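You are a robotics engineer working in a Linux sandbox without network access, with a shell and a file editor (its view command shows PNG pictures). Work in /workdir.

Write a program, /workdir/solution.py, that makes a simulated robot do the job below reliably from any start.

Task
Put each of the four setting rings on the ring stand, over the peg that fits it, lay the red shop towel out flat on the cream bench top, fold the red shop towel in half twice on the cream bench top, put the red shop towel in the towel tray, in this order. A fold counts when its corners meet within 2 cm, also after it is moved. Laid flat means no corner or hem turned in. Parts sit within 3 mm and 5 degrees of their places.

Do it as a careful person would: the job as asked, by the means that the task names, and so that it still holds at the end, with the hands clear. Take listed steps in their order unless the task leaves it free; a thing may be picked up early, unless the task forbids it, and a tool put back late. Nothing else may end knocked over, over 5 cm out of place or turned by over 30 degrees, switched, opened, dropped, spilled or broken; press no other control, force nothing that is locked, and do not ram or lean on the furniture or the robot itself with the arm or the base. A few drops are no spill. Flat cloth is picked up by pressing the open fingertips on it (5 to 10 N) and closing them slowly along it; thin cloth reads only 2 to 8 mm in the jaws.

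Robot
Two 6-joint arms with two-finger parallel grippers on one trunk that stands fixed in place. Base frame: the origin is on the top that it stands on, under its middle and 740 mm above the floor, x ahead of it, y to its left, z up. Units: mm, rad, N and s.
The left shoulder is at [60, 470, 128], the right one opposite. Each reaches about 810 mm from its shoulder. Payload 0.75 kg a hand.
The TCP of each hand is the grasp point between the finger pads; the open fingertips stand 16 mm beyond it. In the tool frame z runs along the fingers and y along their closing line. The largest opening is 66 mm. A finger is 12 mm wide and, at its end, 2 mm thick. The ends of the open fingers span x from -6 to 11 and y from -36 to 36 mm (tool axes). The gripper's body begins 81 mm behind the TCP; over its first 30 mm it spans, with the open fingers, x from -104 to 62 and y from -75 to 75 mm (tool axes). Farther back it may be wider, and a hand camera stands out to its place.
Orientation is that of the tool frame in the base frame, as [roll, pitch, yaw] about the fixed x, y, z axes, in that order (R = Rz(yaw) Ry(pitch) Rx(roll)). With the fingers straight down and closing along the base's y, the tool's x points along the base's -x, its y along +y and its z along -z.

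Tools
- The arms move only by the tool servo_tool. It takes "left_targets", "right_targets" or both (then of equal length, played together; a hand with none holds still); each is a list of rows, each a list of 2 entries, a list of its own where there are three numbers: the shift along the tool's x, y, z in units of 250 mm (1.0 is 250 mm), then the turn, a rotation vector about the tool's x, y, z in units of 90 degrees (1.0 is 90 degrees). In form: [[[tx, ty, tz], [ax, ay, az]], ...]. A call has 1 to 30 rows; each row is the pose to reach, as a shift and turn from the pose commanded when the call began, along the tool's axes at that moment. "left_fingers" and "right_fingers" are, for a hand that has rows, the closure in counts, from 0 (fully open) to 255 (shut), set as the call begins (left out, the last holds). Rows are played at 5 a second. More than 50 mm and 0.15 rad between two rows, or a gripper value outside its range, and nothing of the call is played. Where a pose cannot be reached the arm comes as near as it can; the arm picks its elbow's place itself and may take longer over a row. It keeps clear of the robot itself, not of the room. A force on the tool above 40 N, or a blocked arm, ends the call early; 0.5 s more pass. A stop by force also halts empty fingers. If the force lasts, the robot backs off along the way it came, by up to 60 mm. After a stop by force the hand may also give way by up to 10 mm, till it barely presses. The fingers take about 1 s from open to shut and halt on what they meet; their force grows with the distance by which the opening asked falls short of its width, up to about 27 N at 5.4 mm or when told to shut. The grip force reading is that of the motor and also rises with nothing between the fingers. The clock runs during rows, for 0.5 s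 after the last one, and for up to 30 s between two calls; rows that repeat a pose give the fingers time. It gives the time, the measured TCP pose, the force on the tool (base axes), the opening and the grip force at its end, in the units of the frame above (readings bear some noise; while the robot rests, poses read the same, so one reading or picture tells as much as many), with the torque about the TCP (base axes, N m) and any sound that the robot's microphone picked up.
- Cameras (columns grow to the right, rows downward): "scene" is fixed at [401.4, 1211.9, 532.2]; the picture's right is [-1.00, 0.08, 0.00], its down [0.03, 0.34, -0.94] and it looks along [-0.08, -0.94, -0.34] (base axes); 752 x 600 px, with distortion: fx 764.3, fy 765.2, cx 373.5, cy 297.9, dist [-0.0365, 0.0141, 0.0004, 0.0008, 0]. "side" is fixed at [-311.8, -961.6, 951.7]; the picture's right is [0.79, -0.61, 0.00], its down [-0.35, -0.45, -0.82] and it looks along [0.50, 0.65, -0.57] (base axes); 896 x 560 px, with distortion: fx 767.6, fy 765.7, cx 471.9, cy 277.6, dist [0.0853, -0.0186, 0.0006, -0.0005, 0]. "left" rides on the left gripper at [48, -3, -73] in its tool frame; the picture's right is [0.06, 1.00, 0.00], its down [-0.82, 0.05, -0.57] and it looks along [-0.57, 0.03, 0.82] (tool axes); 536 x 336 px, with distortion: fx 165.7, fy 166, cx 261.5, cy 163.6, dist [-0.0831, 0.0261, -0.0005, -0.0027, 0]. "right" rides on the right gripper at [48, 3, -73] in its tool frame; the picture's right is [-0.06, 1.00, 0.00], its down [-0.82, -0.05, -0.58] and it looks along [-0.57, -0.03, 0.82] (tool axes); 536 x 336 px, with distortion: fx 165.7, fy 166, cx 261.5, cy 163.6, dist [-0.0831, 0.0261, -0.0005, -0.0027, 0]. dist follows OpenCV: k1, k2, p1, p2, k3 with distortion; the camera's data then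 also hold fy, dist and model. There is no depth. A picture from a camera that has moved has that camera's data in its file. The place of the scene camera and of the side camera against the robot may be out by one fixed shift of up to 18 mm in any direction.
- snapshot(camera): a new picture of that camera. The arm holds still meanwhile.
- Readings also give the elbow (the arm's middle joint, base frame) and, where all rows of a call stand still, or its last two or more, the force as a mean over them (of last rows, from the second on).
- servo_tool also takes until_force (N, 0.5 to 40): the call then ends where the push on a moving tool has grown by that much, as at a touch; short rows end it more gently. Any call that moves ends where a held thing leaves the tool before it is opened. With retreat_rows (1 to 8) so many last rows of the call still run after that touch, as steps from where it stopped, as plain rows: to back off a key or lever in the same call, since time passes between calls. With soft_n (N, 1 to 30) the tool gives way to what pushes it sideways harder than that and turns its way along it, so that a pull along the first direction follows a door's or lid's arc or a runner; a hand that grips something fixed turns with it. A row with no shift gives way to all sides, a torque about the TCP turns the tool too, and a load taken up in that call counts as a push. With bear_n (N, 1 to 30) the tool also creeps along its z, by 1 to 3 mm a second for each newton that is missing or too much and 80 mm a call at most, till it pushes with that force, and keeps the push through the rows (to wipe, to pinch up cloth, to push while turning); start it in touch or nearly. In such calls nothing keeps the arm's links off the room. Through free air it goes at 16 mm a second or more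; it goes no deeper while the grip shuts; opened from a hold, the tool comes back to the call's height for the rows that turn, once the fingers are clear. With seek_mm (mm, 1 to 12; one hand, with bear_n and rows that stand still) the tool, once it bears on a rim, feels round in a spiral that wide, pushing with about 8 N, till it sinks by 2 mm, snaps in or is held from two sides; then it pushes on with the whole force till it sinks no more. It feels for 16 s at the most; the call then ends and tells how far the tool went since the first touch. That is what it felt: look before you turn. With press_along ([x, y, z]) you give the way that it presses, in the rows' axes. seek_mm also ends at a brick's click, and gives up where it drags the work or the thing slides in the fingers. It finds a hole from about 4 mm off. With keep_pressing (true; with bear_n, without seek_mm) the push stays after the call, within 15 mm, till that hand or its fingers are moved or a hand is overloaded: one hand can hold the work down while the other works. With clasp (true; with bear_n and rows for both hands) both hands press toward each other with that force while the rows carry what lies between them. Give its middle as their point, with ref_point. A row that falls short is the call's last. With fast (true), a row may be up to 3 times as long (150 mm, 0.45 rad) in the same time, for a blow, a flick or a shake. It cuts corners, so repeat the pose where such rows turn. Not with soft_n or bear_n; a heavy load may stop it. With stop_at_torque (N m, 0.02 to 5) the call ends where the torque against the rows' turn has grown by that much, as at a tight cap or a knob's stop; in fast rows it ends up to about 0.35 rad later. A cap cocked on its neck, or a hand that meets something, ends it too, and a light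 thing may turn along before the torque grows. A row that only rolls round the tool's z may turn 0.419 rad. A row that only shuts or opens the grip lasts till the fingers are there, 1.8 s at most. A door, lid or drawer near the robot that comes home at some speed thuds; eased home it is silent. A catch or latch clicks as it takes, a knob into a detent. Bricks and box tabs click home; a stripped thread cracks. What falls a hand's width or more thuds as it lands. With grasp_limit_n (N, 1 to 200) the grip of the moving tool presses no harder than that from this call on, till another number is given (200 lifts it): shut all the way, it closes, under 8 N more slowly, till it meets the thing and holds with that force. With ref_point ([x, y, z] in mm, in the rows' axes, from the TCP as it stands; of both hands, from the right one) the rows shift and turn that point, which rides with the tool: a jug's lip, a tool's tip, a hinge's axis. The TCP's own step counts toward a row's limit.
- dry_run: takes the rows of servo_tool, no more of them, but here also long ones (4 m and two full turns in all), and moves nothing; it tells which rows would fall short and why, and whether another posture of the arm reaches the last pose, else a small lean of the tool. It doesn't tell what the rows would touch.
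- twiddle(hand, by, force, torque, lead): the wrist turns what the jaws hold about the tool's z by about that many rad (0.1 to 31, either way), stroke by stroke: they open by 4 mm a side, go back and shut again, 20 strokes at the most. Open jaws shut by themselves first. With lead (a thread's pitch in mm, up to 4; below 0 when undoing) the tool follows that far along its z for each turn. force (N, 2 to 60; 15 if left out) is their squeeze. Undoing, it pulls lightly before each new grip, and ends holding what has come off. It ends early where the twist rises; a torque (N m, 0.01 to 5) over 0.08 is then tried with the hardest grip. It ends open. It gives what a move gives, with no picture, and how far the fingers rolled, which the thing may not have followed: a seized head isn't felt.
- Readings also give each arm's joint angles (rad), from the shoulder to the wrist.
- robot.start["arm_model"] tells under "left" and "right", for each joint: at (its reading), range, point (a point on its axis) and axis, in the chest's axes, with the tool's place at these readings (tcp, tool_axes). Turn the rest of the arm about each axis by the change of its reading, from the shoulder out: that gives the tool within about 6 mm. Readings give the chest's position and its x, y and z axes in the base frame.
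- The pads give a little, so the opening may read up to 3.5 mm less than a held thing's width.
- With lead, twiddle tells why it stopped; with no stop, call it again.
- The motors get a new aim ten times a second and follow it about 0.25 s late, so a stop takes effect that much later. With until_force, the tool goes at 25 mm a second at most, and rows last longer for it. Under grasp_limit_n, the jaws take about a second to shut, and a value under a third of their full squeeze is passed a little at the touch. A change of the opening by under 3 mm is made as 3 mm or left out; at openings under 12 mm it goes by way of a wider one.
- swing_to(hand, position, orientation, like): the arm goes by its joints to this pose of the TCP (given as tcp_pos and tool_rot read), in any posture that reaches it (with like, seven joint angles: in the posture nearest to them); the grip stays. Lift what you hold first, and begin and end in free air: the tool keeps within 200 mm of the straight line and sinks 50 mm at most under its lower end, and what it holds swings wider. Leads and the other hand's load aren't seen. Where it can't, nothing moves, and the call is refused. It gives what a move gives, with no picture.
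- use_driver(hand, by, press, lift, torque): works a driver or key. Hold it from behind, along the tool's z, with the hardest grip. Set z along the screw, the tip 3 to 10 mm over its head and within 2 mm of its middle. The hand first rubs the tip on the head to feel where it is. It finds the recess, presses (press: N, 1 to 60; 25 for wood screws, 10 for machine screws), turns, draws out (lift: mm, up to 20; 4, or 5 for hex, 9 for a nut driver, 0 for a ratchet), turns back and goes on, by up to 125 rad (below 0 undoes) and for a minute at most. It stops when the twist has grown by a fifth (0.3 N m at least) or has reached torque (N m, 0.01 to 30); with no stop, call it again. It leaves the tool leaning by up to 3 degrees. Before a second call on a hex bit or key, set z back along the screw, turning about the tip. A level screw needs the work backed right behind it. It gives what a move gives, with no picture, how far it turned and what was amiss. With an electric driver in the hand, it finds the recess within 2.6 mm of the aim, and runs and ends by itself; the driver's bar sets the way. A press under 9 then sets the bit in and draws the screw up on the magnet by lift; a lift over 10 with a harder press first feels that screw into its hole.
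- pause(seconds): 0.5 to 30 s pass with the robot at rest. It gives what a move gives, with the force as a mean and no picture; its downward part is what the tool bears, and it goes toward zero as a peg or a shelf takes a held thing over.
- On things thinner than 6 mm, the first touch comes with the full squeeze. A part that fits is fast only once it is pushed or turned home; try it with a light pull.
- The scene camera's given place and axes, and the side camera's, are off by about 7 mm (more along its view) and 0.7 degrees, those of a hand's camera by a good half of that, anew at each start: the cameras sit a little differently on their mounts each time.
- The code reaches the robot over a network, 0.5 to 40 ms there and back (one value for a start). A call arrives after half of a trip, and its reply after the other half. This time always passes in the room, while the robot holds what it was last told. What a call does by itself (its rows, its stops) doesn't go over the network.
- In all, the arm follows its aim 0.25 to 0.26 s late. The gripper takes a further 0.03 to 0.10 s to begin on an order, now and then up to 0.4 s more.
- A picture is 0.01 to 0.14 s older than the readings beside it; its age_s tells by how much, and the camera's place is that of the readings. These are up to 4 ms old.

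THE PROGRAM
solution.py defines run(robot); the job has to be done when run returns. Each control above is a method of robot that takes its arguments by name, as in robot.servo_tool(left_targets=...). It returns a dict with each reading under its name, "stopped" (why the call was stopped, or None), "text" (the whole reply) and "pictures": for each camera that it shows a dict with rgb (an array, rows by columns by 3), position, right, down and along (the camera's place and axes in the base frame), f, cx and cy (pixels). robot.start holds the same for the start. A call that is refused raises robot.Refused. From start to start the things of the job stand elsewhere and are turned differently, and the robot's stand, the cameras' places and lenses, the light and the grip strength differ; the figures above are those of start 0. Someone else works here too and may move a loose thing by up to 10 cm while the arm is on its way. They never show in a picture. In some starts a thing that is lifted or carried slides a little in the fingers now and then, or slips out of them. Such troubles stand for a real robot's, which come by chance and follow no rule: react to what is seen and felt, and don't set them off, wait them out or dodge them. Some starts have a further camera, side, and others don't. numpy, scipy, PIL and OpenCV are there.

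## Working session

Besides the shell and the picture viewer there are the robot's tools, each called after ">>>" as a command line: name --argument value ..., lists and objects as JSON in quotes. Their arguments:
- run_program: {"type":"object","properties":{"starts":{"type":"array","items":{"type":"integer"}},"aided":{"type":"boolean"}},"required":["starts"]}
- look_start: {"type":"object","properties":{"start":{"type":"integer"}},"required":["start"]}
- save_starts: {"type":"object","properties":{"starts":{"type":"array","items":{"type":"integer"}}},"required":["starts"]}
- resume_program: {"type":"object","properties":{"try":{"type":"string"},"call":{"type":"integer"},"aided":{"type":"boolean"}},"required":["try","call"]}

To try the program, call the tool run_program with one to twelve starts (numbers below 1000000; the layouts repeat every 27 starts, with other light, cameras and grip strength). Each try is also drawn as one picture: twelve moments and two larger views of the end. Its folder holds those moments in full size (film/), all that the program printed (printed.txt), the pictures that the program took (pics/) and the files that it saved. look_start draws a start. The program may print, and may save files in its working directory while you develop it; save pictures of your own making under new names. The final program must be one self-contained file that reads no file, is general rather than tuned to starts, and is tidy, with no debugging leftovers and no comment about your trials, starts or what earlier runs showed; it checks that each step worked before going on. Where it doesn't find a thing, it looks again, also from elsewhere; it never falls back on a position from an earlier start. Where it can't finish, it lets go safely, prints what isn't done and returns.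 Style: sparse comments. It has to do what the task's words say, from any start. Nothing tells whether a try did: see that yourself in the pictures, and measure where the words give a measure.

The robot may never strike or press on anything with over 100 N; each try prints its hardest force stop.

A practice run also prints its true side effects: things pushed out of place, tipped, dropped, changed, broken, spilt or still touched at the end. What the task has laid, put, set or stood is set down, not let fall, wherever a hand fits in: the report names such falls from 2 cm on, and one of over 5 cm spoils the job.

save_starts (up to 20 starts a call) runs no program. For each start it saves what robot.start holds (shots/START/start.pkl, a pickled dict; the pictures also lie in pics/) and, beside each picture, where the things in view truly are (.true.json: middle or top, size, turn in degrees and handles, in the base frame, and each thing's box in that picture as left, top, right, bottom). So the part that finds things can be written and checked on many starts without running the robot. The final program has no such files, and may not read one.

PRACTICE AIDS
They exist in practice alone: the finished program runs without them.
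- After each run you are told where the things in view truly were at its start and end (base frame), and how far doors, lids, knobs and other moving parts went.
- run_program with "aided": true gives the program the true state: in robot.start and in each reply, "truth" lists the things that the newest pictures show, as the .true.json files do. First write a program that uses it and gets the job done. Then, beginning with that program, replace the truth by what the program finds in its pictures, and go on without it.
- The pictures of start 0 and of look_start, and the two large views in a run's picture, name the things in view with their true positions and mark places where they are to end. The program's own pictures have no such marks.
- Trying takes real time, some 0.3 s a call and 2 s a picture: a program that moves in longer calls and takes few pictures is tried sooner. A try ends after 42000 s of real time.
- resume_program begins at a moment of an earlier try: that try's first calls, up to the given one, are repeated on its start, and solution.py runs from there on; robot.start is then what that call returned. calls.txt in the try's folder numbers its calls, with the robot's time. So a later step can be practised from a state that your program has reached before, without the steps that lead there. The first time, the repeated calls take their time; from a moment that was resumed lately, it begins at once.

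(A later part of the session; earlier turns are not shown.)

```bash
cd /workdir && cat src/a_core.py
```

```text
"""Rings onto their pegs, then spread, fold and stow the shop towel."""
import itertools

import cv2
import numpy as np
from scipy.optimize import least_squares
from scipy.spatial.transform import Rotation

cv2.setNumThreads(1)

HANDS = ("left", "right")
JOINTS = [0, 1, 3, 4, 5, 6]
UP = np.array([0.0, 0.0, 1.0])
OPEN = 66.0
TIP = 16.0
CLEAR = 125.0


class Trouble(Exception):
    """A step did not work out."""


class Lost(Trouble):
    """A thing is not where it was."""


class Missed(Trouble):
    """The fingers shut on nothing."""


class Refusal(Trouble):
    """The robot would not make a move."""


# ---------------------------------------------------------------- geometry

def rot(v):
    return cv2.Rodrigues(np.asarray(v, float))[0]


def rot_y(a):
    c, s = np.cos(a), np.sin(a)
    return np.array([[c, 0, s], [0, 1, 0], [-s, 0, c]])


def rot_z(a):
    c, s = np.cos(a), np.sin(a)
    return np.array([[c, -s, 0], [s, c, 0], [0, 0, 1]])


def turn_of(R):
    return Rotation.from_matrix(R).as_rotvec()


def pose(p, R):
    T = np.eye(4)
    T[:3, :3], T[:3, 3] = R, p
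    return T


def invert(T):
    return pose(-T[:3, :3].T @ T[:3, 3], T[:3, :3].T)


def carry(T, points):
    return np.asarray(points, float) @ T[:3, :3].T + T[:3, 3]


def shifted(T, d):
    return pose(T[:3, 3] + d, T[:3, :3])


def blend(A, B, t):
    R = A[:3, :3] @ rot(t * turn_of(A[:3, :3].T @ B[:3, :3]))
    return pose(A[:3, 3] + t * (B[:3, 3] - A[:3, 3]), R)


def gap(A, B):
    """Distance and angle between two poses."""
    c = (np.sum(A[:3, :3] * B[:3, :3]) - 1) / 2
    return norm(A[:3, 3] - B[:3, 3]), np.arccos(np.clip(c, -1, 1))


def norm(v):
    return np.linalg.norm(v, axis=-1)


def unit(v):
    v = np.asarray(v, float)
    return v / np.maximum(norm(v), 1e-9)[..., None]


def way(a):
    return np.stack([np.cos(a), np.sin(a)], -1)


def bearing(v):
    return np.arctan2(v[..., 1], v[..., 0])


def wrap(a):
    return (a + np.pi) % (2 * np.pi) - np.pi


def across(v):
    return np.stack([-v[..., 1], v[..., 0]], -1)


def at(xy, z):
    xy = np.asarray(xy, float)[..., :2]
    return np.concatenate([xy, np.broadcast_to(z, xy.shape[:-1])[..., None]], -1)


def frame(place):
    """The pose of a thing that stands at (x, y, turn)."""
    return pose(at(place, 0.0), rot_z(place[2]))


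def compass(n):
    return way(np.arange(n) * 2 * np.pi / n)


def attitude(heading, lean=0.0, toward=None):
    """Fingers down, camera facing `heading`, fingers leaning by `lean` to `toward`."""
    toward = heading if toward is None else toward
    return rot_z(toward) @ rot_y(-lean) @ rot_z(heading - toward) @ np.diag([-1.0, 1.0, -1.0])


# ---------------------------------------------------------------- arms

class Arm:
    """Kinematics of one arm, its calibration and what it was last told."""

    def __init__(self, name, start):
        model = start["arm_model"][name]
        points = np.array(model["point"])[JOINTS]
        q = np.array(model["at"])[JOINTS]
        self.name = name
        self.limits = np.array(model["range"])[JOINTS]
        self.sign = np.sign(model["axis"][0][2])
        self.shoulder = points[1] + start["chest position"]
        self.upper = (rot_z(self.sign * q[0]) @ rot_y(q[1])).T @ (points[2] - points[1]) * [1, 0, 1]
        self.fore = norm(points[4] - points[2])
        self.hand = norm(np.array(model["tcp"]) - points[4])
        self.rest = pose(self.shoulder * [1, 1, 0] + [260, 0, 280], attitude(0.0))
        self.offset = np.zeros(6)
        self.mount_given = None
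        self.mount_error = np.eye(4)
        self.read(start)
        self.forget_command()

    def read(self, reply):
        R = Rotation.from_euler("xyz", reply[self.name + "_tool_rot"]).as_matrix()
        self.reading = pose(reply[self.name + "_tcp_pos"], R)
        self.q = self.joints(self.reading)
        self.force = np.array(reply.get(self.name + "_mean force", reply[self.name + "_contact_force"]))
        self.width = reply[self.name + "_gripper_width"]

    def forget_command(self):
        self.command = self.q - (self.play(self.q, 1) + self.play(self.q, -1)) / 2
        self.in_step = False

    def strayed(self):
        lag = self.q - self.command
        return np.any(lag < self.play(self.q, 1) - 0.06) or np.any(lag > self.play(self.q, -1) + 0.06)

    def tool(self, q):
        base = rot_z(self.sign * q[0])
        elbow = base @ rot_y(q[1] + q[2])
        R = elbow @ rot_z(self.sign * q[3]) @ rot_y(q[4]) @ rot_z(self.sign * q[5])
        p = self.shoulder + base @ rot_y(q[1]) @ self.upper + elbow[:, 2] * self.fore + R[:, 2] * self.hand
        return pose(p, R)

    def joints(self, T):
        w = T[:3, 3] - self.hand * T[:3, 2] - self.shoulder
        a, b, d = norm(self.upper), self.fore, norm(w)
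        crank = np.arctan2(self.upper[0], self.upper[2])
        bend = np.arccos(np.clip((d * d - a * a - b * b) / (2 * a * b), -1, 1))
        slope = np.arctan2(np.hypot(w[0], w[1]), w[2]) - np.arctan2(b * np.sin(bend), a + b * np.cos(bend))
        swing = np.arctan2(w[1], w[0])
        R = (rot_z(swing) @ rot_y(slope + bend)).T @ T[:3, :3]
        roll, pitch = np.arctan2(R[1, 2], R[0, 2]), np.arccos(np.clip(R[2, 2], -1, 1))
        spin = np.arctan2(R[2, 1], -R[2, 0])
        if abs(roll) > 2.0 and pitch < 0.8:
            roll, pitch, spin = wrap(roll + np.pi), -pitch, wrap(spin + np.pi)
        return np.array([self.sign * swing, slope - crank, bend + crank, self.sign * roll, pitch, self.sign * spin])

    def stretch(self, T):
        return norm(T[:3, 3] - self.hand * T[:3, 2] - self.shoulder)

    def reaches(self, T, stretch=586.0):
        if not 170 < self.stretch(T) < stretch:
            return False
        q, margin = self.joints(T) - self.offset, np.array([0.1, 0.05, 0.1, 0.1, 0.08, 0.18])
        inside = np.all(q > self.limits[:, 0] + margin) and np.all(q < self.limits[:, 1] - margin)
        return bool(inside and q[4] > 0.15 and abs(q[3]) < 1.9)

    def can_follow(self, route):
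        """Whether all poses are in reach, without a joint having to swing round between them."""
        q = np.array([self.joints(T) for T in route])
        return all(self.reaches(T, 600) for T in route[1:]) and np.abs(np.diff(q, axis=0)).max() < 2.0

    def play(self, q, direction):
        """How far each joint stays off its command after moving that way."""
        out = norm((rot_y(q[1]) @ self.upper + rot_y(q[1] + q[2])[:, 2] * self.fore)[:1])
        rising = np.array([-3.0, 2.0, -1.0, -3.0, -4.0, -4.0])
        falling = np.array([3.0, 0.085 * out, 16.0, 3.0, 4.0, 4.0])
        return np.where(np.asarray(direction) > 0, rising, falling) / 1000

    @property
    def true(self):
        return self.tool(self.q + self.offset)

    @property
    def mount(self):
        return self.mount_given @ self.mount_error

    def outward(self, p):
        return bearing(np.asarray(p, float)[:2] - self.shoulder[:2])

    def span(self, p):
        return norm(np.asarray(p, float)[..., :2] - self.shoulder[:2])


class Rig:
    """Moves and pictures, all in calibrated poses."""

    def __init__(self, robot):
        self.robot = robot
        self.arms = {h: Arm(h, robot.start) for h in HANDS}
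        self.stopped, self.time = None, 0.0
        for h, arm in self.arms.items():
            arm.mount_given = invert(arm.reading) @ View(robot.start["pictures"][h]).T

    def call(self, tool, **arguments):
        try:
            reply = getattr(self.robot, tool)(**arguments)
        except self.robot.Refused as refusal:
            raise Refusal(str(refusal))
        for arm in self.arms.values():
            arm.read(reply)
        self.stopped, self.time = reply["stopped"], reply["time"]
        return reply

    def pause(self, seconds=0.5):
        self.call("pause", seconds=seconds)

    def look(self, hand):
        view = View(self.robot.snapshot(camera=hand)["pictures"][hand])
        view.arm = arm = self.arms[hand]
        view.q = arm.joints(view.T @ invert(arm.mount_given))
        view.width = arm.width
        view.place()
        dbg_view(view)  #DBG
        return view

    def send(self, paths, widths=None, **options):
        """Play joint commands as rows."""
        rows = max(len(p) for p in paths.values())
        paths = {h: list(p) + [p[-1]] * (rows - len(p)) for h, p in paths.items()}
        for first in range(0, rows, 30):
            arguments = dict(options)
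            for h, path in paths.items():
                arm = self.arms[h]
                back = invert(arm.tool(arm.command))
                steps = [back @ arm.tool(q) for q in path[first:first + 30]]
                arguments[h + "_targets"] = [
                    [(D[:3, 3] / 250).tolist(), (turn_of(D[:3, :3]) / (np.pi / 2)).tolist()] for D in steps]
                if widths and h in widths:
                    arguments[h + "_fingers"] = int(round(255 * (1 - np.clip(widths[h] / OPEN, 0, 1))))
            self.call("servo_tool", **arguments)
            for h, path in paths.items():
                self.arms[h].command = path[first:first + 30][-1]
                dbg_stray(self.arms[h], options)  #DBG
                if self.stopped or "bear_n" in options or self.arms[h].strayed():
                    self.arms[h].forget_command()
            if self.stopped:
                raise Trouble(self.stopped)

    def follow(self, paths, rest=1, **options):
        """Follow true joint paths, leading each joint by its play."""
        commands = {}
        for h, path in paths.items():
            arm = self.arms[h]
            last, lag, commands[h] = arm.q, arm.q - arm.command, []
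            for q in path:
                q = q - arm.offset
                step = q - last
                if np.abs(step).max() > 1.0:
                    raise Refusal("the wrist can't follow that way")
                room = np.minimum(4 * np.abs(step), 0.02)
                lag = lag + np.clip(arm.play(q, step) - lag, -room, room)
                commands[h].append(q - lag)
                last = q
            commands[h] += commands[h][-1:] * rest
        self.send(self.within_row_limits(commands, 3.1 if options.get("fast") else 1), **options)

    def within_row_limits(self, commands, pace=1):
        rows = max(len(p) for p in commands.values())
        paths = {h: [self.arms[h].command] + p + p[-1:] * (rows - len(p)) for h, p in commands.items()}
        out = {h: [] for h in paths}
        for k in range(rows):
            gaps = [gap(self.arms[h].tool(p[k]), self.arms[h].tool(p[k + 1])) for h, p in paths.items()]
            n = int(max(max(d / 47, a / 0.14) for d, a in gaps) / pace) + 1
            for h, p in paths.items():
                out[h] += [p[k] + (p[k + 1] - p[k]) * (i + 1) / n for i in range(n)]
        return out

    def move(self, goals, step=30.0, **options):
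        """Straight moves through one pose or a list of poses a hand, the hands in time."""
        goals = {h: [self.arms[h].true] + (g if isinstance(g, list) else [g]) for h, g in goals.items()}
        paths = {h: [] for h in goals}
        for k in range(len(next(iter(goals.values()))) - 1):
            gaps = [gap(g[k], g[k + 1]) for g in goals.values()]
            n = int(max(max(d / step, a / 0.11) for d, a in gaps)) + 1
            for h, g in goals.items():
                paths[h] += [self.arms[h].joints(blend(g[k], g[k + 1], (i + 1) / n)) for i in range(n)]
        self.follow(paths, **options)

    def travel(self, goals, floor=0.0, step=42.0, **options):
        """Go by the joints, rising to `floor` first and coming down from it last."""
        routes = {}
        for h, goal in goals.items():
            arm = self.arms[h]
            routes[h] = [arm.true, self.raised(arm, arm.true, floor), self.raised(arm, goal, floor), goal]
        if not all(self.arms[h].in_step for h in goals):
            self.move({h: r[1] for h, r in routes.items()})
            for h in goals:
                self.get_in_step(h)
                routes[h][0] = routes[h][1] = self.arms[h].true
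        paths = {h: [] for h in goals}
        for k in range(3):
            ends = {h: [self.arms[h].joints(T) for T in r[k:k + 2]] for h, r in routes.items()}
            size = max(max(gap(r[k], r[k + 1])[0] / step, np.abs(ends[h][1] - ends[h][0]).max() / 0.125)
                       for h, r in routes.items())
            n = int(np.ceil(size - 0.05))
            for h, (a, b) in ends.items():
                for i in range(n):
                    t = (i + 1) / n
                    on_line = self.arms[h].joints(blend(routes[h][k], routes[h][k + 1], t))
                    paths[h].append(a + (b - a) * t if k == 1 else on_line)
        if not next(iter(paths.values())):
            paths = {h: [self.arms[h].joints(goal)] for h, goal in goals.items()}
        self.follow(paths, **options)

    @staticmethod
    def raised(arm, T, z):
        """The pose lifted to height z, drawn toward the shoulder as far as reach demands."""
        if T[2, 3] >= z:
            return T
        T = pose(at(T[:3, 3], z), T[:3, :3])
        for _ in range(40):
            if arm.stretch(T) < 598:
                break
            T = shifted(T, -5 * at(way(arm.outward(T[:3, 3])), 0))
        return T

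    def get_in_step(self, hand, goal=None):
        """Rows count from the commanded pose, which only an absolute move makes known."""
        arm = self.arms[hand]
        if goal is None and arm.in_step:
            return
        q = arm.command
        if goal is not None:
            q = arm.joints(goal) - arm.offset
            q = q - arm.play(q, q - arm.q)
        T = arm.tool(q)
        try:
            self.call("swing_to", hand=hand, position=T[:3, 3].tolist(), like=np.insert(q, 2, 0.0).tolist(),
                      orientation=Rotation.from_matrix(T[:3, :3]).as_euler("xyz").tolist())
        except Refusal:
            dbg('swing refused')  #DBG
            return None if goal is None else self.move({hand: goal}, step=10)
        arm.command, arm.in_step = q, True
        if self.stopped:
            arm.forget_command()
            raise Trouble(self.stopped)

    def creep(self, hand, goals):
        """Go through close-set poses one call each, learning the joints' play on the way."""
        arm, joint, extra = self.arms[hand], np.arange(6), np.zeros((2, 6))
        for goal in goals:
            q = arm.joints(goal) - arm.offset
            step = q - arm.q
            moving, side = np.abs(step) * [450, 450, 380, 200, 200, 60] > 0.25, (step > 0).astype(int)
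            lag, expected = arm.q - arm.command, arm.play(q, step)
            command = np.where(moving, q - expected - extra[side, joint], arm.command)
            n = int(gap(arm.true, goal)[0] / 6) + 1
            first = arm.command + np.where(moving, lag - expected - extra[side, joint], 0) * 0.7
            rows = [first + (command - first) * (k + 1) / n for k in range(n)]
            self.send(self.within_row_limits({hand: rows + rows[-1:]}))
            extra[side, joint] = np.where(moving, arm.q - arm.command - expected, extra[side, joint])
            dbg('    creep', arm.true[:3, 3] - goal[:3, 3], np.degrees(gap(arm.true, goal)[1]), 'F', arm.force)  #DBG

    def grip(self, widths, rows=5, **options):
        self.send({h: [self.arms[h].command] * rows for h in widths}, widths, **options)

    def press(self, hand, force, rows=4, wiggle=0.0, twist=0.0):
        """Bear straight down, circling and twisting a little if asked."""
        arm = self.arms[hand]
        T, t = arm.tool(arm.command), np.linspace(0, 1, rows)
        circle = way(5 * np.pi * t) * np.minimum(1, 3 * np.minimum(t, 1 - t))[:, None]
        path = [arm.joints(pose(T[:3, 3] + at(wiggle * d, 0), rot_z(twist * d[0]) @ T[:3, :3])) for d in circle]
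        self.send({hand: path}, bear_n=force, press_along=(-T[2, :3]).tolist())

    def make_room(self, hand):
        """Send the other arm to its resting place."""
        for h, arm in self.arms.items():
            if h != hand and gap(arm.true, arm.rest)[0] > 40:
                self.travel({h: arm.rest}, floor=CLEAR, rest=0)


# ---------------------------------------------------------------- pictures

class View:
    """One picture with its camera."""

    def __init__(self, picture):
        self.rgb = np.ascontiguousarray(picture["rgb"])
        self.K = np.array([[picture["f"], 0, picture["cx"]],
                           [0, picture.get("fy", picture["f"]), picture["cy"]], [0, 0, 1.0]])
        self.dist = np.array(picture.get("dist", np.zeros(5)), float)
        u, _, v = np.linalg.svd(np.array([picture["right"], picture["down"], picture["along"]], float).T)
        self.T = pose(picture["position"], u @ v)
        self.arm = self.q = self.width = self.tool = self.bench = None

    def place(self):
        self.tool = self.arm.tool(self.q + self.arm.offset)
        self.T = self.tool @ self.arm.mount

    @property
    def eye(self):
        return self.T[:3, 3]

    def project(self, points):
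        c = (np.asarray(points, np.float32) - self.eye.astype(np.float32)) @ self.T[:3, :3].astype(np.float32)
        z = np.maximum(c[..., 2], 1e-3)
        x, y = c[..., 0] / z, c[..., 1] / z
        lost = (x * x + y * y > 6) | (z < 1)
        x, y = np.where(lost, 0, x), np.where(lost, 0, y)
        r = x * x + y * y
        k1, k2, p1, p2, k3 = self.dist.tolist()
        g = 1 + r * (k1 + r * (k2 + r * k3))
        u = (x * g + 2 * p1 * x * y + p2 * (r + 2 * x * x)) * float(self.K[0, 0]) + float(self.K[0, 2])
        v = (y * g + p1 * (r + 2 * y * y) + 2 * p2 * x * y) * float(self.K[1, 1]) + float(self.K[1, 2])
        return np.stack([np.where(lost, -999, u), np.where(lost, -999, v)], -1)

    def rays(self, pixels):
        pixels = np.asarray(pixels, float)
        n = cv2.undistortPointsIter(pixels.reshape(-1, 1, 2), self.K, self.dist, None, None, (3, 20, 1e-6))
        return at(n.reshape(pixels.shape), 1.0) @ self.T[:3, :3].T

    def hit(self, pixels, z=0.0):
        d = self.rays(pixels)
        return self.eye + d * ((z - self.eye[2]) / np.minimum(d[..., 2], -1e-3))[..., None]

    def sample(self, image, points, outside=0):
        uv = self.project(points)
        flat = uv if uv.ndim == 3 else uv.reshape(1, -1, 2)
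        out = cv2.remap(image, flat, None, cv2.INTER_LINEAR, borderValue=(outside,) * 4)
        return out.reshape(uv.shape[:-1] + image.shape[2:])

    def grain(self, points):
        """Size on the bench of one pixel, in mm."""
        depth = np.abs((points - self.eye) @ self.T[:3, 2])
        return depth / self.K[0, 0] * np.sqrt(depth / self.eye[2])

    def tones(self, blur=0.7):
        """Log brightness, redness and blueness against the bench's own colour."""
        log = np.log(cv2.GaussianBlur(self.rgb.astype(np.float32), (0, 0), blur) + 6)
        tone = np.stack([log.mean(2), log[..., 0] - log[..., 1], log[..., 2] - log[..., 1]], -1)
        if self.bench is None:
            t = tone[::4, ::4].reshape(-1, 3)
            h, w = tone.shape[:2]
            p = self.hit(np.stack(np.meshgrid(np.arange(0, w, 4), np.arange(0, h, 4)), -1).reshape(-1, 2))
            pale = (np.abs(t[:, 1]) < 0.25) & (np.abs(t[:, 2] + 0.15) < 0.35) & (t[:, 0] > np.log(60))
            near = pale & (p[:, 0] > 0) & (p[:, 0] < 660) & (np.abs(p[:, 1]) < 530)
            chosen = t[near] if near.sum() > 100 else t[pale] if pale.any() else t
            self.bench = np.median(chosen, 0)
        return tone - self.bench

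    def unhidden(self, blur=0.7):
        """The tones, unknown where the robot hides the scene."""
        tone = self.tones(blur)
        light, red, blue = np.moveaxis(self.tones(1.3), -1, 0)
        dark = (np.abs(red) < 0.2) & (np.abs(blue) < 0.35) & ((light < -1.25) | (light < -0.6) & (blue > 0.045))
        labels = cv2.connectedComponents(dark.astype(np.uint8))[1]
        rim = np.unique(np.r_[labels[0], labels[-1], labels[:, 0], labels[:, -1]])
        tone[grow(grow(np.isin(labels, rim[rim > 0]), 6), -3)] = np.nan
        return tone

    def cover(self, points):
        """Mask of the hull of some points in the picture."""
        hull = cv2.convexHull(np.round(self.project(points)).astype(np.int32).reshape(-1, 2))
        return cv2.fillConvexPoly(np.zeros(self.rgb.shape[:2], np.uint8), hull, 1) > 0


class Grid:
    """A regular raster over the bench; rows run along x and columns along y."""

    def __init__(self, low, high, cell):
        self.low, self.cell = np.array(low, float), cell
        axes = [np.arange(a, b, cell, dtype=np.float32) for a, b in zip(low, high)]
        self.xy = np.stack(np.meshgrid(*axes, indexing="ij"), -1)
        self.shape = self.xy.shape[:2]

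    def points(self, z=0.0):
        return at(self.xy, z).astype(np.float32)

    def place(self, index):
        return self.low + np.asarray(index, float) * self.cell

    def value(self, image, xy, outside=0):
        index = ((np.asarray(xy)[..., 1::-1] - self.low[::-1]) / self.cell).astype(np.float32)
        flat = index if index.ndim == 3 else index.reshape(1, -1, 2)
        out = cv2.remap(np.asarray(image, np.float32), flat, None, cv2.INTER_LINEAR, borderValue=(outside,) * 4)
        return out.reshape(index.shape[:-1] + image.shape[2:])

    def polygon(self, corners):
        mask = np.zeros(self.shape, np.uint8)
        index = (np.asarray(corners)[:, 1::-1] - self.low[::-1]) / self.cell
        return cv2.fillPoly(mask, [np.round(index * 16).astype(np.int32)], 1, shift=4) > 0


def blur(image, sigma):
    return cv2.GaussianBlur(np.asarray(image, np.float32), (0, 0), sigma)


def grow(mask, radius):
    """Dilate, or erode for a negative radius."""
    disc = cv2.getStructuringElement(cv2.MORPH_ELLIPSE, (2 * abs(radius) + 1,) * 2)
    return (cv2.dilate if radius > 0 else cv2.erode)(mask.astype(np.uint8), disc) > 0


def largest(mask):
    n, labels, stats, _ = cv2.connectedComponentsWithStats(mask.astype(np.uint8))
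    return labels == 1 + np.argmax(stats[1:, cv2.CC_STAT_AREA]) if n > 1 else mask
```

```bash
cd /workdir && cat dev/seq.py; python3 dev/seq.py 147 2>&1 | cut -c1-900
```

```text
import sys,re,glob,numpy as np
for d in sorted(glob.glob('runs/%s_*'%sys.argv[1]),key=lambda d:int(d.split('start')[1])):
    if len(sys.argv)>2 and d.split('start')[1] not in sys.argv[2:]: continue
    o=[]; order=range(4)
    for l in open(d+'/log.txt').read().splitlines():
        n=l.split()[0][1:] if l.strip() else ''
        if ' hang1 ' in l: o.append('| U'+n)
        elif ' hang3 ' in l: o.append('| L'+n); order=np.argsort(np.array(eval(l.split('hang3')[1]))[:,2]); o.append('t%d%d'%tuple(sorted(order[:2])))
        elif 'shape area' in l:
            a=l.split()[4][-3:] if l.split()[4][0]=='0' else '1.0'
            if o and re.fullmatch(r'\.\d\d|1\.0',o[-1]) and abs(float(o[-1])-float(a))<0.05: o.pop()
            o.append(a)
        elif 'CORNERS' in l: o.append('('+' '.join(x if x[0]!='.' else '.'+''.join(x.split('/')[2:]) for x in l.split()[3:])+')')
        elif 'TROUBLE' in l: o.append('!'+l.split('TROUBLE')[1][1:22].replace("the fingers didn't ca",'miss'))
        elif 'STAGE' in l: o.append('FLAT' if 'flat' in l else '| %s@%s %s'%(l.split()[3].upper(),n,re.search(r'near (\[.*?\])',l)[1].replace(' ','')))
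        elif 'OP ' in l: o.append({'plain':'','flip':'FLIP','redraw':'redraw'}.get(l.split('OP ')[1],'|sq'+n))
        elif 'END' in l or 'FAILED' in l or 'Error' in l: o.append(l[:90])
    print(d[5:],' '.join(o))
147_start540 !missed the middle rin .30 | U306 .21 redraw .27 .43 | U343 .35 .65  | L377 t03 1.0 (B11/8/4 A26/1/4 .2 .2) |sq398 1.0 (.5 .3 .1 .2) FLAT .52 | STEP1@434 [11,11,4,4] .27 | STEP2@462 [20,6,8,6] | U470 .31 redraw .31 .54  | L510 t12 1.0 (B6/11/5 .3 .1 .1) |sq531 1.0 (B5/10/5 .3 .2 .1) FLAT .53 | STEP1@567 [11,11,5,5] .26 | STEP2@595 [9,9,2,2] .26 | STEP3@612 [4,4,6,6] [627 1035s] END [] [8.75 7.36 0.09] 03:43:28
147_start541 .23 | U278 .40 .58  | L313 t23 1.0 (.-4 .1 .2 A29/1/10) FLIP | L343 t23 .82  | L437 t01 .92 FLIP | L461 t23 .93  | L485 t01 1.0 (.1 A66/1/13 .-0 .1) FLIP | L518 t01 .93  | L542 t23 1.0 (.1 .1 B4/10/3 .2) |sq566 1.0 (.1 .2 B4/10/3 .2) FLAT .54 | STEP1@602 [7,12,12,7] .26 | STEP2@630 [6,6,13,8] .27 | STEP3@647 [7,7,8,7] [662 980s] END [] [ 2.13 -4.17 -0.03] 03:39:16
147_start542 .28 | U275 .26 redraw .34 .47  | L315 t01 .65  | L339 t03 .70  | L363 t12 1.0 (.2 .3 B9/13/5 .2) |sq384 1.0 (.2 .3 B6/13/4 .4) |sq401 1.0 (.4 .3 .2 .4) FLAT .53 | STEP1@437 [4,4,12,12] .26 | STEP2@465 [3,2,2,14] .27 | STEP3@482 [3,2,2,6] [606 928s] END [] [-1.06 -0.96  0.16] 03:35:15
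147_start543 .26 | U273 .33 .48  | L308 t13 .54  | L332 t03 .93 FLIP | L356 t12 .92  | L380 t03 1.0 (.4 .3 B6/13/8 A69/3/17) FLIP | L413 t03 .80  !stopped in row 1 (lef .70 | U454 .38 .59  | L488 t03 .99 (.1 .5 .3 B29/19/16) FLIP | L518 t03 .91  | L545 t12 1.0 (.3 .4 B4/13/7 A17/1/10) FLIP | L575 t03 .86  | L599 t12 .97 (A15/1/7 B10/18/13 .4 B29/11/9) FLIP !miss .92 FLIP !miss .93 FLIP | L660 t12 .83  | L684 t03 .99 (.4 .6 .2 A26/1/7) |sq708 .99 (B3/10/4 .5 .2 A18/1/9) FLIP | L734 t03 .76  | L758 t12 .83 FLIP | L782 t03 .90 | U805 .35 .47  | L840 t02 .46 | U863 .39 .64  | L907 t23 .80 FLIP | L931 t23 .75  | L955 t01 .85 FLIP !miss .83 FLIP | L995 t23 .71 | U1018 .37 .50  | L1052 t12 .73  | L1076 t12 .78  | L1100 t12 .89 FLIP | L1124 t03 .75  | L1149 t12 .85 FLIP | L1176 t03 .84  | L1200 t12 .98 (.-5 .2 B7/11/6 .0) |sq1221 1.0 (.-2 .1 B6/11/5 .1) FLAT .52 | STEP1@1257 [8,8,8,8] .25 | STEP
147_start544 .26 | U295 .37 .47  | L330 t02 .57  | L354 t01 .72  | L378 t23 1.0 (.4 .3 .4 .4) |sq399 1.0 (.5 .2 .3 .4) FLAT .53 | STEP1@435 [3,10,10,3] .26 | STEP2@463 [11,5,5,5] .27 | STEP3@480 [8,2,2,4] [495 770s] END [] [3.28 7.86 0.02] 03:30:51
147_start545 .30 | U294 .38 .54  | L328 t23 .61  | L352 t12 .99 (.1 B36/19/15 .2 .2) FLIP | L382 t12 .86  | L409 t12 .87 FLIP | L436 t03 .91  | L460 t12 1.0 (.3 B30/20/13 .2 .0) FLIP | L490 t12 .90  | L517 t03 1.0 (.3 A40/1/18 .2 B6/16/5) FLIP | L547 t12 .86  | L571 t03 .82 FLIP | L595 t12 .98 (B8/16/3 A43/1/16 .2 B9/16/6) | U628 .40 !stopped (right hand): .39 | U661 .32 .43 | U697 .40 .65  | L731 t23 .95 (.9 A35/1/10 .1 .1) FLIP | L761 t01 .93  | L785 t23 .99 (.3 B18/11/9 .5 .1) FLIP | L818 t01 .88  | L845 t01 1.0 (.3 A28/1/12 .2 .2) FLIP | L878 t01 .87  | L902 t23 .99 (.1 B20/15/7 .4 .1) |sq926 1.0 (.0 B19/16/8 .3 .1) |sq943 1.0 (.1 B18/16/8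 .2 .2) |sq960 1.0 (.1 B18/16/8 .3 .1) FLIP | L986 t01 .80  | L1010 t23 .86 FLIP | L1034 t01 .87  | L1058 t23 1.0 (.2 B30/12/8 .3 .2) |sq1082 1.0 (.2 B25/14/9 .3 .2) FLIP | L1108 t01 .91 | U1131 .34 .55  | L1165 t02 .60  | L1189 t23 1.0 (.2 .2 .2 .3
147_start546 .25 | U276 .27 redraw .31 .54  | L315 t23 .99 (B13/7/4 A45/1/12 .1 B48/6/13) FLIP | L345 t03 .90  | L373 t12 .72 | U397 .41 .54  | L432 t01 .51 | U456 .24 redraw .32 .54  | L496 t01 .58 | U521 .34 .51  | L555 t23 1.0 (.2 .7 .2 A30/1/16) FLIP | L588 t23 .86  | L612 t01 1.0 (.3 A66/2/18 .0 B24/18/13) FLIP | L642 t01 .91  | L669 t23 1.0 (.3 A24/1/11 B11/17/8 A28/1/12) FLIP | L699 t23 .86  | L726 t01 .28 | U750 .41 .46  | L782 t13 .47 | U806 .33 .43 | U840 .36 .54  | L873 t12 1.0 (.5 B12/13/11 .1 B20/17/9) FLIP | L903 t12 .89  | L930 t03 .82 FLIP | L954 t12 .79  !miss .76  | L992 t03 1.0 (.2 B6/11/5 .1 B27/14/9) FLIP | L1026 t03 .81  | L1050 t03 .91 FLIP | L1074 t12 .90  | L1098 t03 .99 (A20/1/5 B16/15/8 .2 B27/10/12) FLIP | L1131 t03 .89 | U1154 .36 .55  | L1187 t12 .55 | U1211 .39 .52  | L1243 t23 .76  | L1267 t01 .82 FLIP | L1292 t12 .88  | L1316 t03 1.0 (.2 B11/10/11 .2 .1) 
147_start547 .22 | U293 .42 .54  | L327 t12 .47 | U350 .43 .57  | L384 t23 1.0 (.-1 .1 .4 B12/5/-0) |sq405 1.0 (.2 A13/1/1 .3 B13/5/1) FLAT .52 | STEP1@441 [5,8,8,5] .26 | STEP2@469 [4,8,4,4] .27 | STEP3@486 [3,4,4,3] [512 824s] END [] [-6.32  1.36  0.1 ] 03:33:42
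147_start548 .23 | U293 .35 .69  | L331 t23 1.0 (.-3 .2 .3 .3) |sq355 1.0 (.-1 .1 .0 .2) FLAT .52 | STEP1@394 [6,6,6,6] !miss .51 | STEP1@408 [4,2,2,4] .28 | STEP2@436 [18,23,25,18] | U444 .20 redraw .20 .42 | U482 .26 .45  | L517 t12 .98 (.4 B22/20/14 .4 B29/25/14) FLIP | L550 t12 .88  | L577 t03 .94 (B23/4/2 .6 .4 A40/3/5) |sq601 .90 (B23/4/1 .1 .5 A49/1/5) FLIP | L627 t03 .89  | L654 t12 .99 (.3 B9/16/3 B8/13/7 A45/1/10) FLIP | L687 t03 .92  | L711 t12 .99 (A24/1/5 .2 .2 B18/23/13) FLIP | L744 t03 .90  | L771 t12 .94 FLIP | L798 t03 .90 | U821 .40 .53 | U855 .49 .58  | L889 t23 1.0 (B12/4/4 A14/1/1 .2 .1) FLAT .52 | STEP1@932 [5,10,10,5] .26 | STEP2@960 [10,6,7,6] .27 | STEP3@977 [6,4,4,6] [1003 1616s] END [] [ 6.04 -2.66  0.09] 04:08:37
147_start549 !the middle ring has s !stopped in row 16 (le !the middle ring has s !can't find the large  !stopped in row 6 (lef .26 !miss .29 | U484 .33 .54  | L517 t12 1.0 (.4 .3 .1 .0) |sq538 1.0 (.3 .2 .2 .1) FLAT .52 | STEP1@574 [4,4,9,9] .27 | STEP2@602 [9,13,13,9] | U610 .27 .43 | U645 .47  | L677 t23 .68  | L701 t03 .58 | U724 .36 .58  | L758 t03 .92 FLIP | L782 t12 .89  | L806 t03 1.0 (.3 .1 A20/1/0 .3) FLAT .51 | STEP1@849 [24,24,17,17] .25 | STEP2@877 [8,6,6,35] .27 | STEP3@898 [8,4,4,11] [902 1462s] END [] [ 0.83  0.35 -0.  ] 03:55:07
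147_start551 !the large ring has mo .28 | U279 .40 .51  | L312 t01 .72  | L336 t03 1.0 (.3 .5 .3 B19/20/15) FLIP | L366 t03 .89  !miss .88  | L404 t12 .93 FLIP | L428 t03 .83  | L452 t12 1.0 (.1 .4 .3 .5) |sq473 1.0 (.3 .3 .3 B2/15/9) FLIP | L499 t03 .92  | L523 t12 .89 FLIP | L547 t12 1.0 (.2 .2 .4 B20/11/8) |sq571 1.0 (.3 .2 .4 B19/13/7) |sq588 1.0 (.3 .2 .2 B18/13/7) |sq605 1.0 (.3 .2 .2 B18/13/8)  | L631 t03 1.0 (.2 A17/1/2 .2 B19/13/7) |sq652 1.0 (.2 .0 .3 B19/13/8) |sq669 1.0 (.2 .1 .3 B18/13/7) |sq686 1.0 (.2 .1 .3 B19/13/8) FLIP | L712 t03 .93 !miss .91 | U747 .31 .43 | U780 .29 .51  | L813 t03 .85 FLIP | L837 t12 .92  | L861 t03 1.0 (.3 .4 .1 A21/3/12) FLIP | L894 t03 .90  | L918 t12 1.0 (.3 .1 .0 B10/14/10) FLIP | L951 t03 .98 (B17/5/3 B2/12/5 B9/14/2 A89/1/12)  | L984 t23 .97 (.0 A34/1/7 B5/11/2 .9) FLIP | L1014 t23 .90  | L1044 t01 .85 FLIP !miss .84 FLIP | L1082 t23 .78  | L
147_start552 .26 !miss .27 | U308 .41 .62  | L342 t23 1.0 (.-2 .1 .2 A24/1/10) FLIP | L375 t23 .92  | L402 t12 .36 | U425 .43 .62  | L458 t03 .96 (.3 B49/11/9 .-2 B9/11/8) FLIP | L488 t12 .76  | L512 t03 .80 FLIP | L536 t12 .90  | L560 t03 .99 (.2 A23/1/3 .2 .2) |sq584 1.0 (.2 .2 .3 .2) FLAT .52 | STEP1@620 [8,8,9,9] .26 | STEP2@648 [4,8,16,4] .27 | STEP3@667 [1,5,15,1] [682 1085s] END [] [4.85 3.96 0.03] 03:42:34
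```

```bash
cd /workdir && cat dev/xlib.py; cat dev/dbg.py; cat dev/ed.py
```

```text
def load(robot,RUN):
    rig,x=restore(robot,Rig,Arm,RUN); world=World(rig.arms); world.__dict__.update(x['world'])
    T=Towel(rig,world); T.folds=x.get('folds'); T.rings=STATE['rings']=Rings(rig,world); T.rings.home=x.get('home')
    return T
run0=run
def run(robot):
    import traceback
    try: run0(robot)
    except Exception: dbg('CRASH',traceback.format_exc()); print('crash')
def quick(robot):
    robot=dbg_begin(robot); rig=Rig(robot); world=World(rig.arms); rings,T=Rings(rig,world),Towel(rig,world)
    get_bearings(rig,world); dbg_keep(T,'aside',rings); return T
def cstate(shape):
    """for each true corner: its box corner, kind, inward displacement, z"""
    C=corners(); B=shape.box(); out=[]
    for c in C:
        b=B[norm(B-c[:2]).argmin()]; d=norm(b-c[:2])
        out.append((b,'B' if c[2]>3 and (d>11 or c[2]>9) else 'A' if d>13 else '.',int(d),int(c[2])))
    return out
def cstr(S): return ' '.join('%s%d/%d'%s[1:] for s in S)
def zoom(T,p,out,tag,turns=(0,)):
    h='left' if out[1]>0 else 'right'; arm=T.arms[h]; T.park([OTHER[h]])
    for lean,z,turn in [(-0.2,45,0)]+[(0.75,28,t) for t in turns]:
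        for extra in (0,0.4,-0.4,0.8,-0.8,1.2,-1.2):
            hd=bearing(-out)+turn+extra; G=tip_pose(at(p-(25 if lean>0 else -25)*way(hd),z),attitude(hd,lean))
            if arm.reaches(G,595) and T.room(G,66)>6: break
        else: continue
        T.rig.travel({h:G},floor=90,widths={h:OPEN}); dbg_hand(tag,h,at(p,4),60,3)
    T.withdraw([h])
def report(T,centre,tag):
    s=T.look_closely(T.look(centre)); dbg('RESULT',tag,cstr(cstate(s)),s.blunt().round(),'area %.2f skew %.0f turn %.2f'%(s.area,s.skew(),bearing(s.side(AHEAD).out)),[int(x.length) for x in s.sides],[int(x.bow) for x in s.sides],'top',truth('red shop towel')['top_z']); return s
def geometry(s,k):
    B=s.box(); b=B[norm(B-corners()[k,:2]).argmin()]; return b,unit(b-B.mean(0))
import sys, os, pickle, time, cv2, numpy as np
np.set_printoptions(precision=2,suppress=True,linewidth=220)
STATE={'t0':0,'robot':None,'n':0,'truth':None,'t':0,'views':0}
def _f(a):
    if isinstance(a,(float,np.floating)): return '%.2f'%a
    return str(a)
def dbg(*a):
    with open('log.txt','a') as f: print('[%d %.0fs]'%(STATE['n'],STATE['t']),*[_f(x) for x in a],file=f)
def truth(name=None):
    T=STATE.setdefault('things',{})
    return T if name is None else T.get(name)
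def _note(r):
    if 'time' in r: STATE['t0']=STATE['t']; STATE['t']=r['time']
    for t in r.get('truth') or []:
        STATE.setdefault('things',{})[t['name']+('_top' if 'top' in t else '')]=t
class Spy:
    def __init__(s,robot): s.r=robot; s.start=robot.start; s.Refused=robot.Refused; _note(robot.start); STATE['robot']=s
    def __getattr__(s,n):
        def f(**k):
            r=getattr(s.r,n)(**k); STATE['n']+=1; _note(r); STATE['last']=r; _text(n,r); return r
        return f
def dbg_view(v):
    v.call=STATE['n']; v.truth=dict(truth())
    d=dict(call=v.call,hand=v.arm.name,q=v.q,T=v.T,tool=v.tool,K=v.K,dist=v.dist,width=v.width,truth=v.truth,t=STATE['t'],png=cv2.imencode('.png',v.rgb[...,::-1])[1])
    with open('views.pkl','ab') as f: pickle.dump(d,f)
def save(name,obj): pickle.dump(obj,open(name+'.pkl','wb'))
def show(name,img):
    img=np.asarray(img)
    if img.dtype!=np.uint8: img=np.clip(img*255,0,255).astype(np.uint8)
    cv2.imwrite('%04d_%s.png'%(STATE['n'],name),img[...,::-1] if img.ndim==3 else img)
def snap(*cams):
    for c in cams: STATE['robot'].snapshot(camera=c)
def checkpoint(rig,**extra):
    d=dict(arms={h:dict(a.__dict__) for h,a in rig.arms.items()},n=STATE['n'],things=STATE.get('things'),extra=extra)
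    save('ck_%d'%STATE['n'],d); save('ck_last',d); dbg('checkpoint',STATE['n'],time.strftime('%H:%M:%S'))
def restore(robot,Rig,Arm,path):
    import glob
    d=pickle.load(open('/workdir/runs/'+path+'.pkl','rb'))
    STATE['things']=d['things'] or {}
    robot=Spy(robot); STATE['n']=d['n']
    rig=Rig.__new__(Rig); rig.robot=robot; rig.stopped=None; rig.time=0; rig.arms={}
    for h,x in d['arms'].items(): a=Arm.__new__(Arm); a.__dict__.update(x); rig.arms[h]=a
    return rig,d['extra']
def towel():
    t=truth('red shop towel'); return {k:t[k] for k in t if k not in('name','box')}
def corners():
    t=truth('red shop towel'); return np.array(t['own_corners']) if t else np.zeros((4,3))
def dbg_shape(s,tone):
    if STATE.get('robot') is None: return
    C=corners(); t=truth('red shop towel') or {}
    dbg('shape area %.2f'%s.area,'len',[int(x.length) for x in s.sides],'bow',[int(x.bow) for x in s.sides],'corners',s.corners.round().astype(int).tolist(),'| true',C.astype(int).tolist(),t.get('lies_open'),t.get('top_z'))
    im=np.clip(np.exp(tone[...,:1]+np.stack([tone[...,1]*2-tone[...,2],-tone[...,1]-tone[...,2],tone[...,2]*2-tone[...,1]],-1)/3)*190,0,255).astype(np.uint8)
    im=np.ascontiguousarray(im); px=lambda p: tuple(np.round((np.array(p)[1::-1]-s.grid.low[::-1])/s.grid.cell).astype(int).tolist())
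    for c in s.corners: cv2.circle(im,px(c),3,(0,0,255),1)
    for c in C: cv2.circle(im,px(c),2,(0,255,0),-1)
    j,i=px(s.centre); im=cv2.copyMakeBorder(im,170,170,170,170,0)[i:i+340,j:j+340]
    show('shape',im[::-1,::-1])
def dbg_pinch(what,rig,poses):
    for h,T in poses.items():
        a=rig.arms[h]; tip=lambda T:T[:3,3]+16*T[:3,2]; d=tip(a.true)-tip(T)
        dbg(' ',what,h,'at',tip(T)[:2].round(),'err',d.round(1),'closing %.1f'%(d@T[:3,1]),'lean %.2f'%np.arccos(-T[2,2]),'F',a.force[2],'w',a.width)
def dbg_keep(t,what):
    checkpoint(t.rig,world=t.world.__dict__,place=t.place,what=what)
def dbg_snap(what):
    r=STATE['robot'].snapshot(camera='scene'); p=r['pictures']['scene']
    show(what,np.ascontiguousarray(p['rgb'][30:430,176:576])); dbg('  '+what,corners().astype(int).tolist())
def VARIANT():
    return int(os.getcwd().split('start')[-1])

def _text(n,r):
    import re
    L=[l for l in r.get('text','').splitlines() if l.strip() and not re.match(r'(time|left_\w+|right_\w+|chest \w+|left_joint angles|right_joint angles|left_mean force|right_mean force|truth)\b',l)]
    if L and n!='snapshot':
        with open('text.txt','a') as f: print('[%d]'%STATE['n'],n,' | '.join(L)[:500],file=f)

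def dbg_stray(a,options):
    if 'bear_n' not in options and a.strayed(): dbg('STRAYED',a.name,((a.q-a.command)*1000).round(),'q',a.q,'F',a.force)
def dbg_snap(what,cam='scene'):
    r=STATE['robot'].snapshot(camera=cam); p=r['pictures'][cam]
    im=p['rgb'][30:430,176:576] if cam=='scene' else p['rgb'][60:460,300:700]
    show(what,np.ascontiguousarray(im)); dbg('  '+what,corners().astype(int).tolist())
def MINE():
    return os.getcwd().split('/')[-1]
def dbg_snap(what,cam='scene'):
    if cam not in STATE['robot'].start['pictures']: cam='scene'
    r=STATE['robot'].snapshot(camera=cam); p=r['pictures'][cam]
    if cam=='scene': im=p['rgb'][30:430,176:576]
    else:
        c=corners().mean(0)-p['position']; z=c@p['along']; u=int(p['cx']+p['f']*(c@p['right'])/z); v=int(p['cy']+p['f']*(c@p['down'])/z)-20
        im=cv2.resize(cv2.copyMakeBorder(p['rgb'],100,100,100,100,0)[v:v+200,u:u+200],None,fx=2,fy=2,interpolation=cv2.INTER_CUBIC)
    show(what,np.ascontiguousarray(im)); dbg('  '+what,corners().astype(int).tolist())
def NEXT():
    L=open('/tmp/queue.txt').read().splitlines(); open('/tmp/queue.txt','w').write('\n'.join(L[1:])+'\n'); dbg('VARIANT',L[0]); return eval('dict(%s)'%L[0])
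def dbg_begin(robot):
    dbg('begin',time.strftime('%H:%M:%S')); return Spy(robot)
def dbg_keep(t,what,rings=None):
    if rings is not None: STATE['rings']=rings
    r=STATE.get('rings')
    dbg('KEEP',what); checkpoint(t.rig,world=t.world.__dict__,folds=t.folds,what=what,home=None if r is None else r.home)
def dbg_stage(T,what,shape):
    C=corners(); D=np.linalg.norm(C[:,None]-C[None],axis=-1); L,a,b=shape.measure()
    dbg('STAGE',what,'near',np.sort(D,1)[:,1].round().astype(int).tolist(),'max %.0f'%D.max(),'open',(truth('red shop towel') or {}).get('lies_open'),'| seen',L.round().astype(int).tolist(),'lacks %.0f strays %.0f area %.3f'%(a,b,shape.area),'|',C.astype(int).tolist()); dbg_keep(T,what)
def dbg_end(world,rings,undone):
    dbg('END',undone,None if rings.home is None else world.stand-rings.home,time.strftime('%H:%M:%S'))
def dbg_hand(what,cam,point,half=60,k=3):
    r=STATE['robot'].snapshot(camera=cam); p=r['pictures'][cam]; c=np.array(point,float)-p['position']; c=np.array([c@p['right'],c@p['down'],c@p['along']])
    u,v=cv2.projectPoints(c[None],np.zeros(3),np.zeros(3),np.array([[p['f'],0,p['cx']],[0,p['f'],p['cy']],[0,0,1.]]),np.array(p['dist']))[0][0,0].clip(0,[535,335]).astype(int)
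    show(what,cv2.resize(cv2.copyMakeBorder(p['rgb'],half,half,half,half,0)[v:v+2*half,u:u+2*half],None,fx=k,fy=k,interpolation=cv2.INTER_CUBIC)); dbg('  '+what,corners().astype(int).tolist())
def cstate(shape):
    C=corners(); B=shape.box(); out=[]
    for c in C:
        b=B[np.linalg.norm(B-c[:2],axis=1).argmin()]; d=np.linalg.norm(b-c[:2])
        out.append((b,'B' if c[2]>3 and (d>11 or c[2]>9) else 'A' if d>13 else '.',int(d),int(c[2])))
    return out
def cstr(S): return ' '.join('%s%d/%d'%s[1:] for s in S)
def dbg_blunt(shape):
    b=shape.blunt(); dbg('CORNERS',*['%s%d/%d'%s[1:]+'/%.0f'%b[np.linalg.norm(shape.corners-s[0],axis=1).argmin()] for s in cstate(shape)])

def I(v): return str(np.round(v).astype(int).tolist()).replace(' ','')
def dbg_stack(tag,T,d=None):
    if d is not None:
        P=corners(); k=np.argsort(P[:,1]); lo=lambda j:sorted(j,key=lambda k:STATE.get('flatx',-P[:,2])[k]); (rn,rf),(ln,lf)=lo(k[:2]),lo(k[2:]); STATE['o']=[rn,rf,lf,ln]; STATE['d']=d
    elif tag!='carried': STATE['robot'].snapshot(camera='right')
    if 'o' not in STATE: return
    d=STATE['d']; C=corners()[STATE['o']]; a=C[:,:2]@d; b=C[:,:2]@np.array([-d[1],d[0]])
    dbg('STACK',tag,[x.width for x in T.arms.values()],'long',I(a.mean()-a),'side',I(b-b.mean()),'z',I(C[:,2]),'MAX %.0f'%np.linalg.norm(C[:,None,:2]-C[:,:2],axis=-1).max())
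_stage=dbg_stage
def dbg_stage(T,what,shape):
    if what=='flat': STATE['flatx']=corners()[:,0]
    _stage(T,what,shape)
def sub(p,pairs):
    s=open(p).read()
    for a,b in pairs:
        assert s.count(a)==1,(s.count(a),a); s=s.replace(a,b)
    open(p,'w').write(s)
def cut(p,a,b,new):
    s=open(p).read(); i=s.index(a); j=s.index(b,i); open(p,'w').write(s[:i]+new+s[j:])
A,E,F='src/a_core.py','src/e_shape.py','src/f_towel.py'
```

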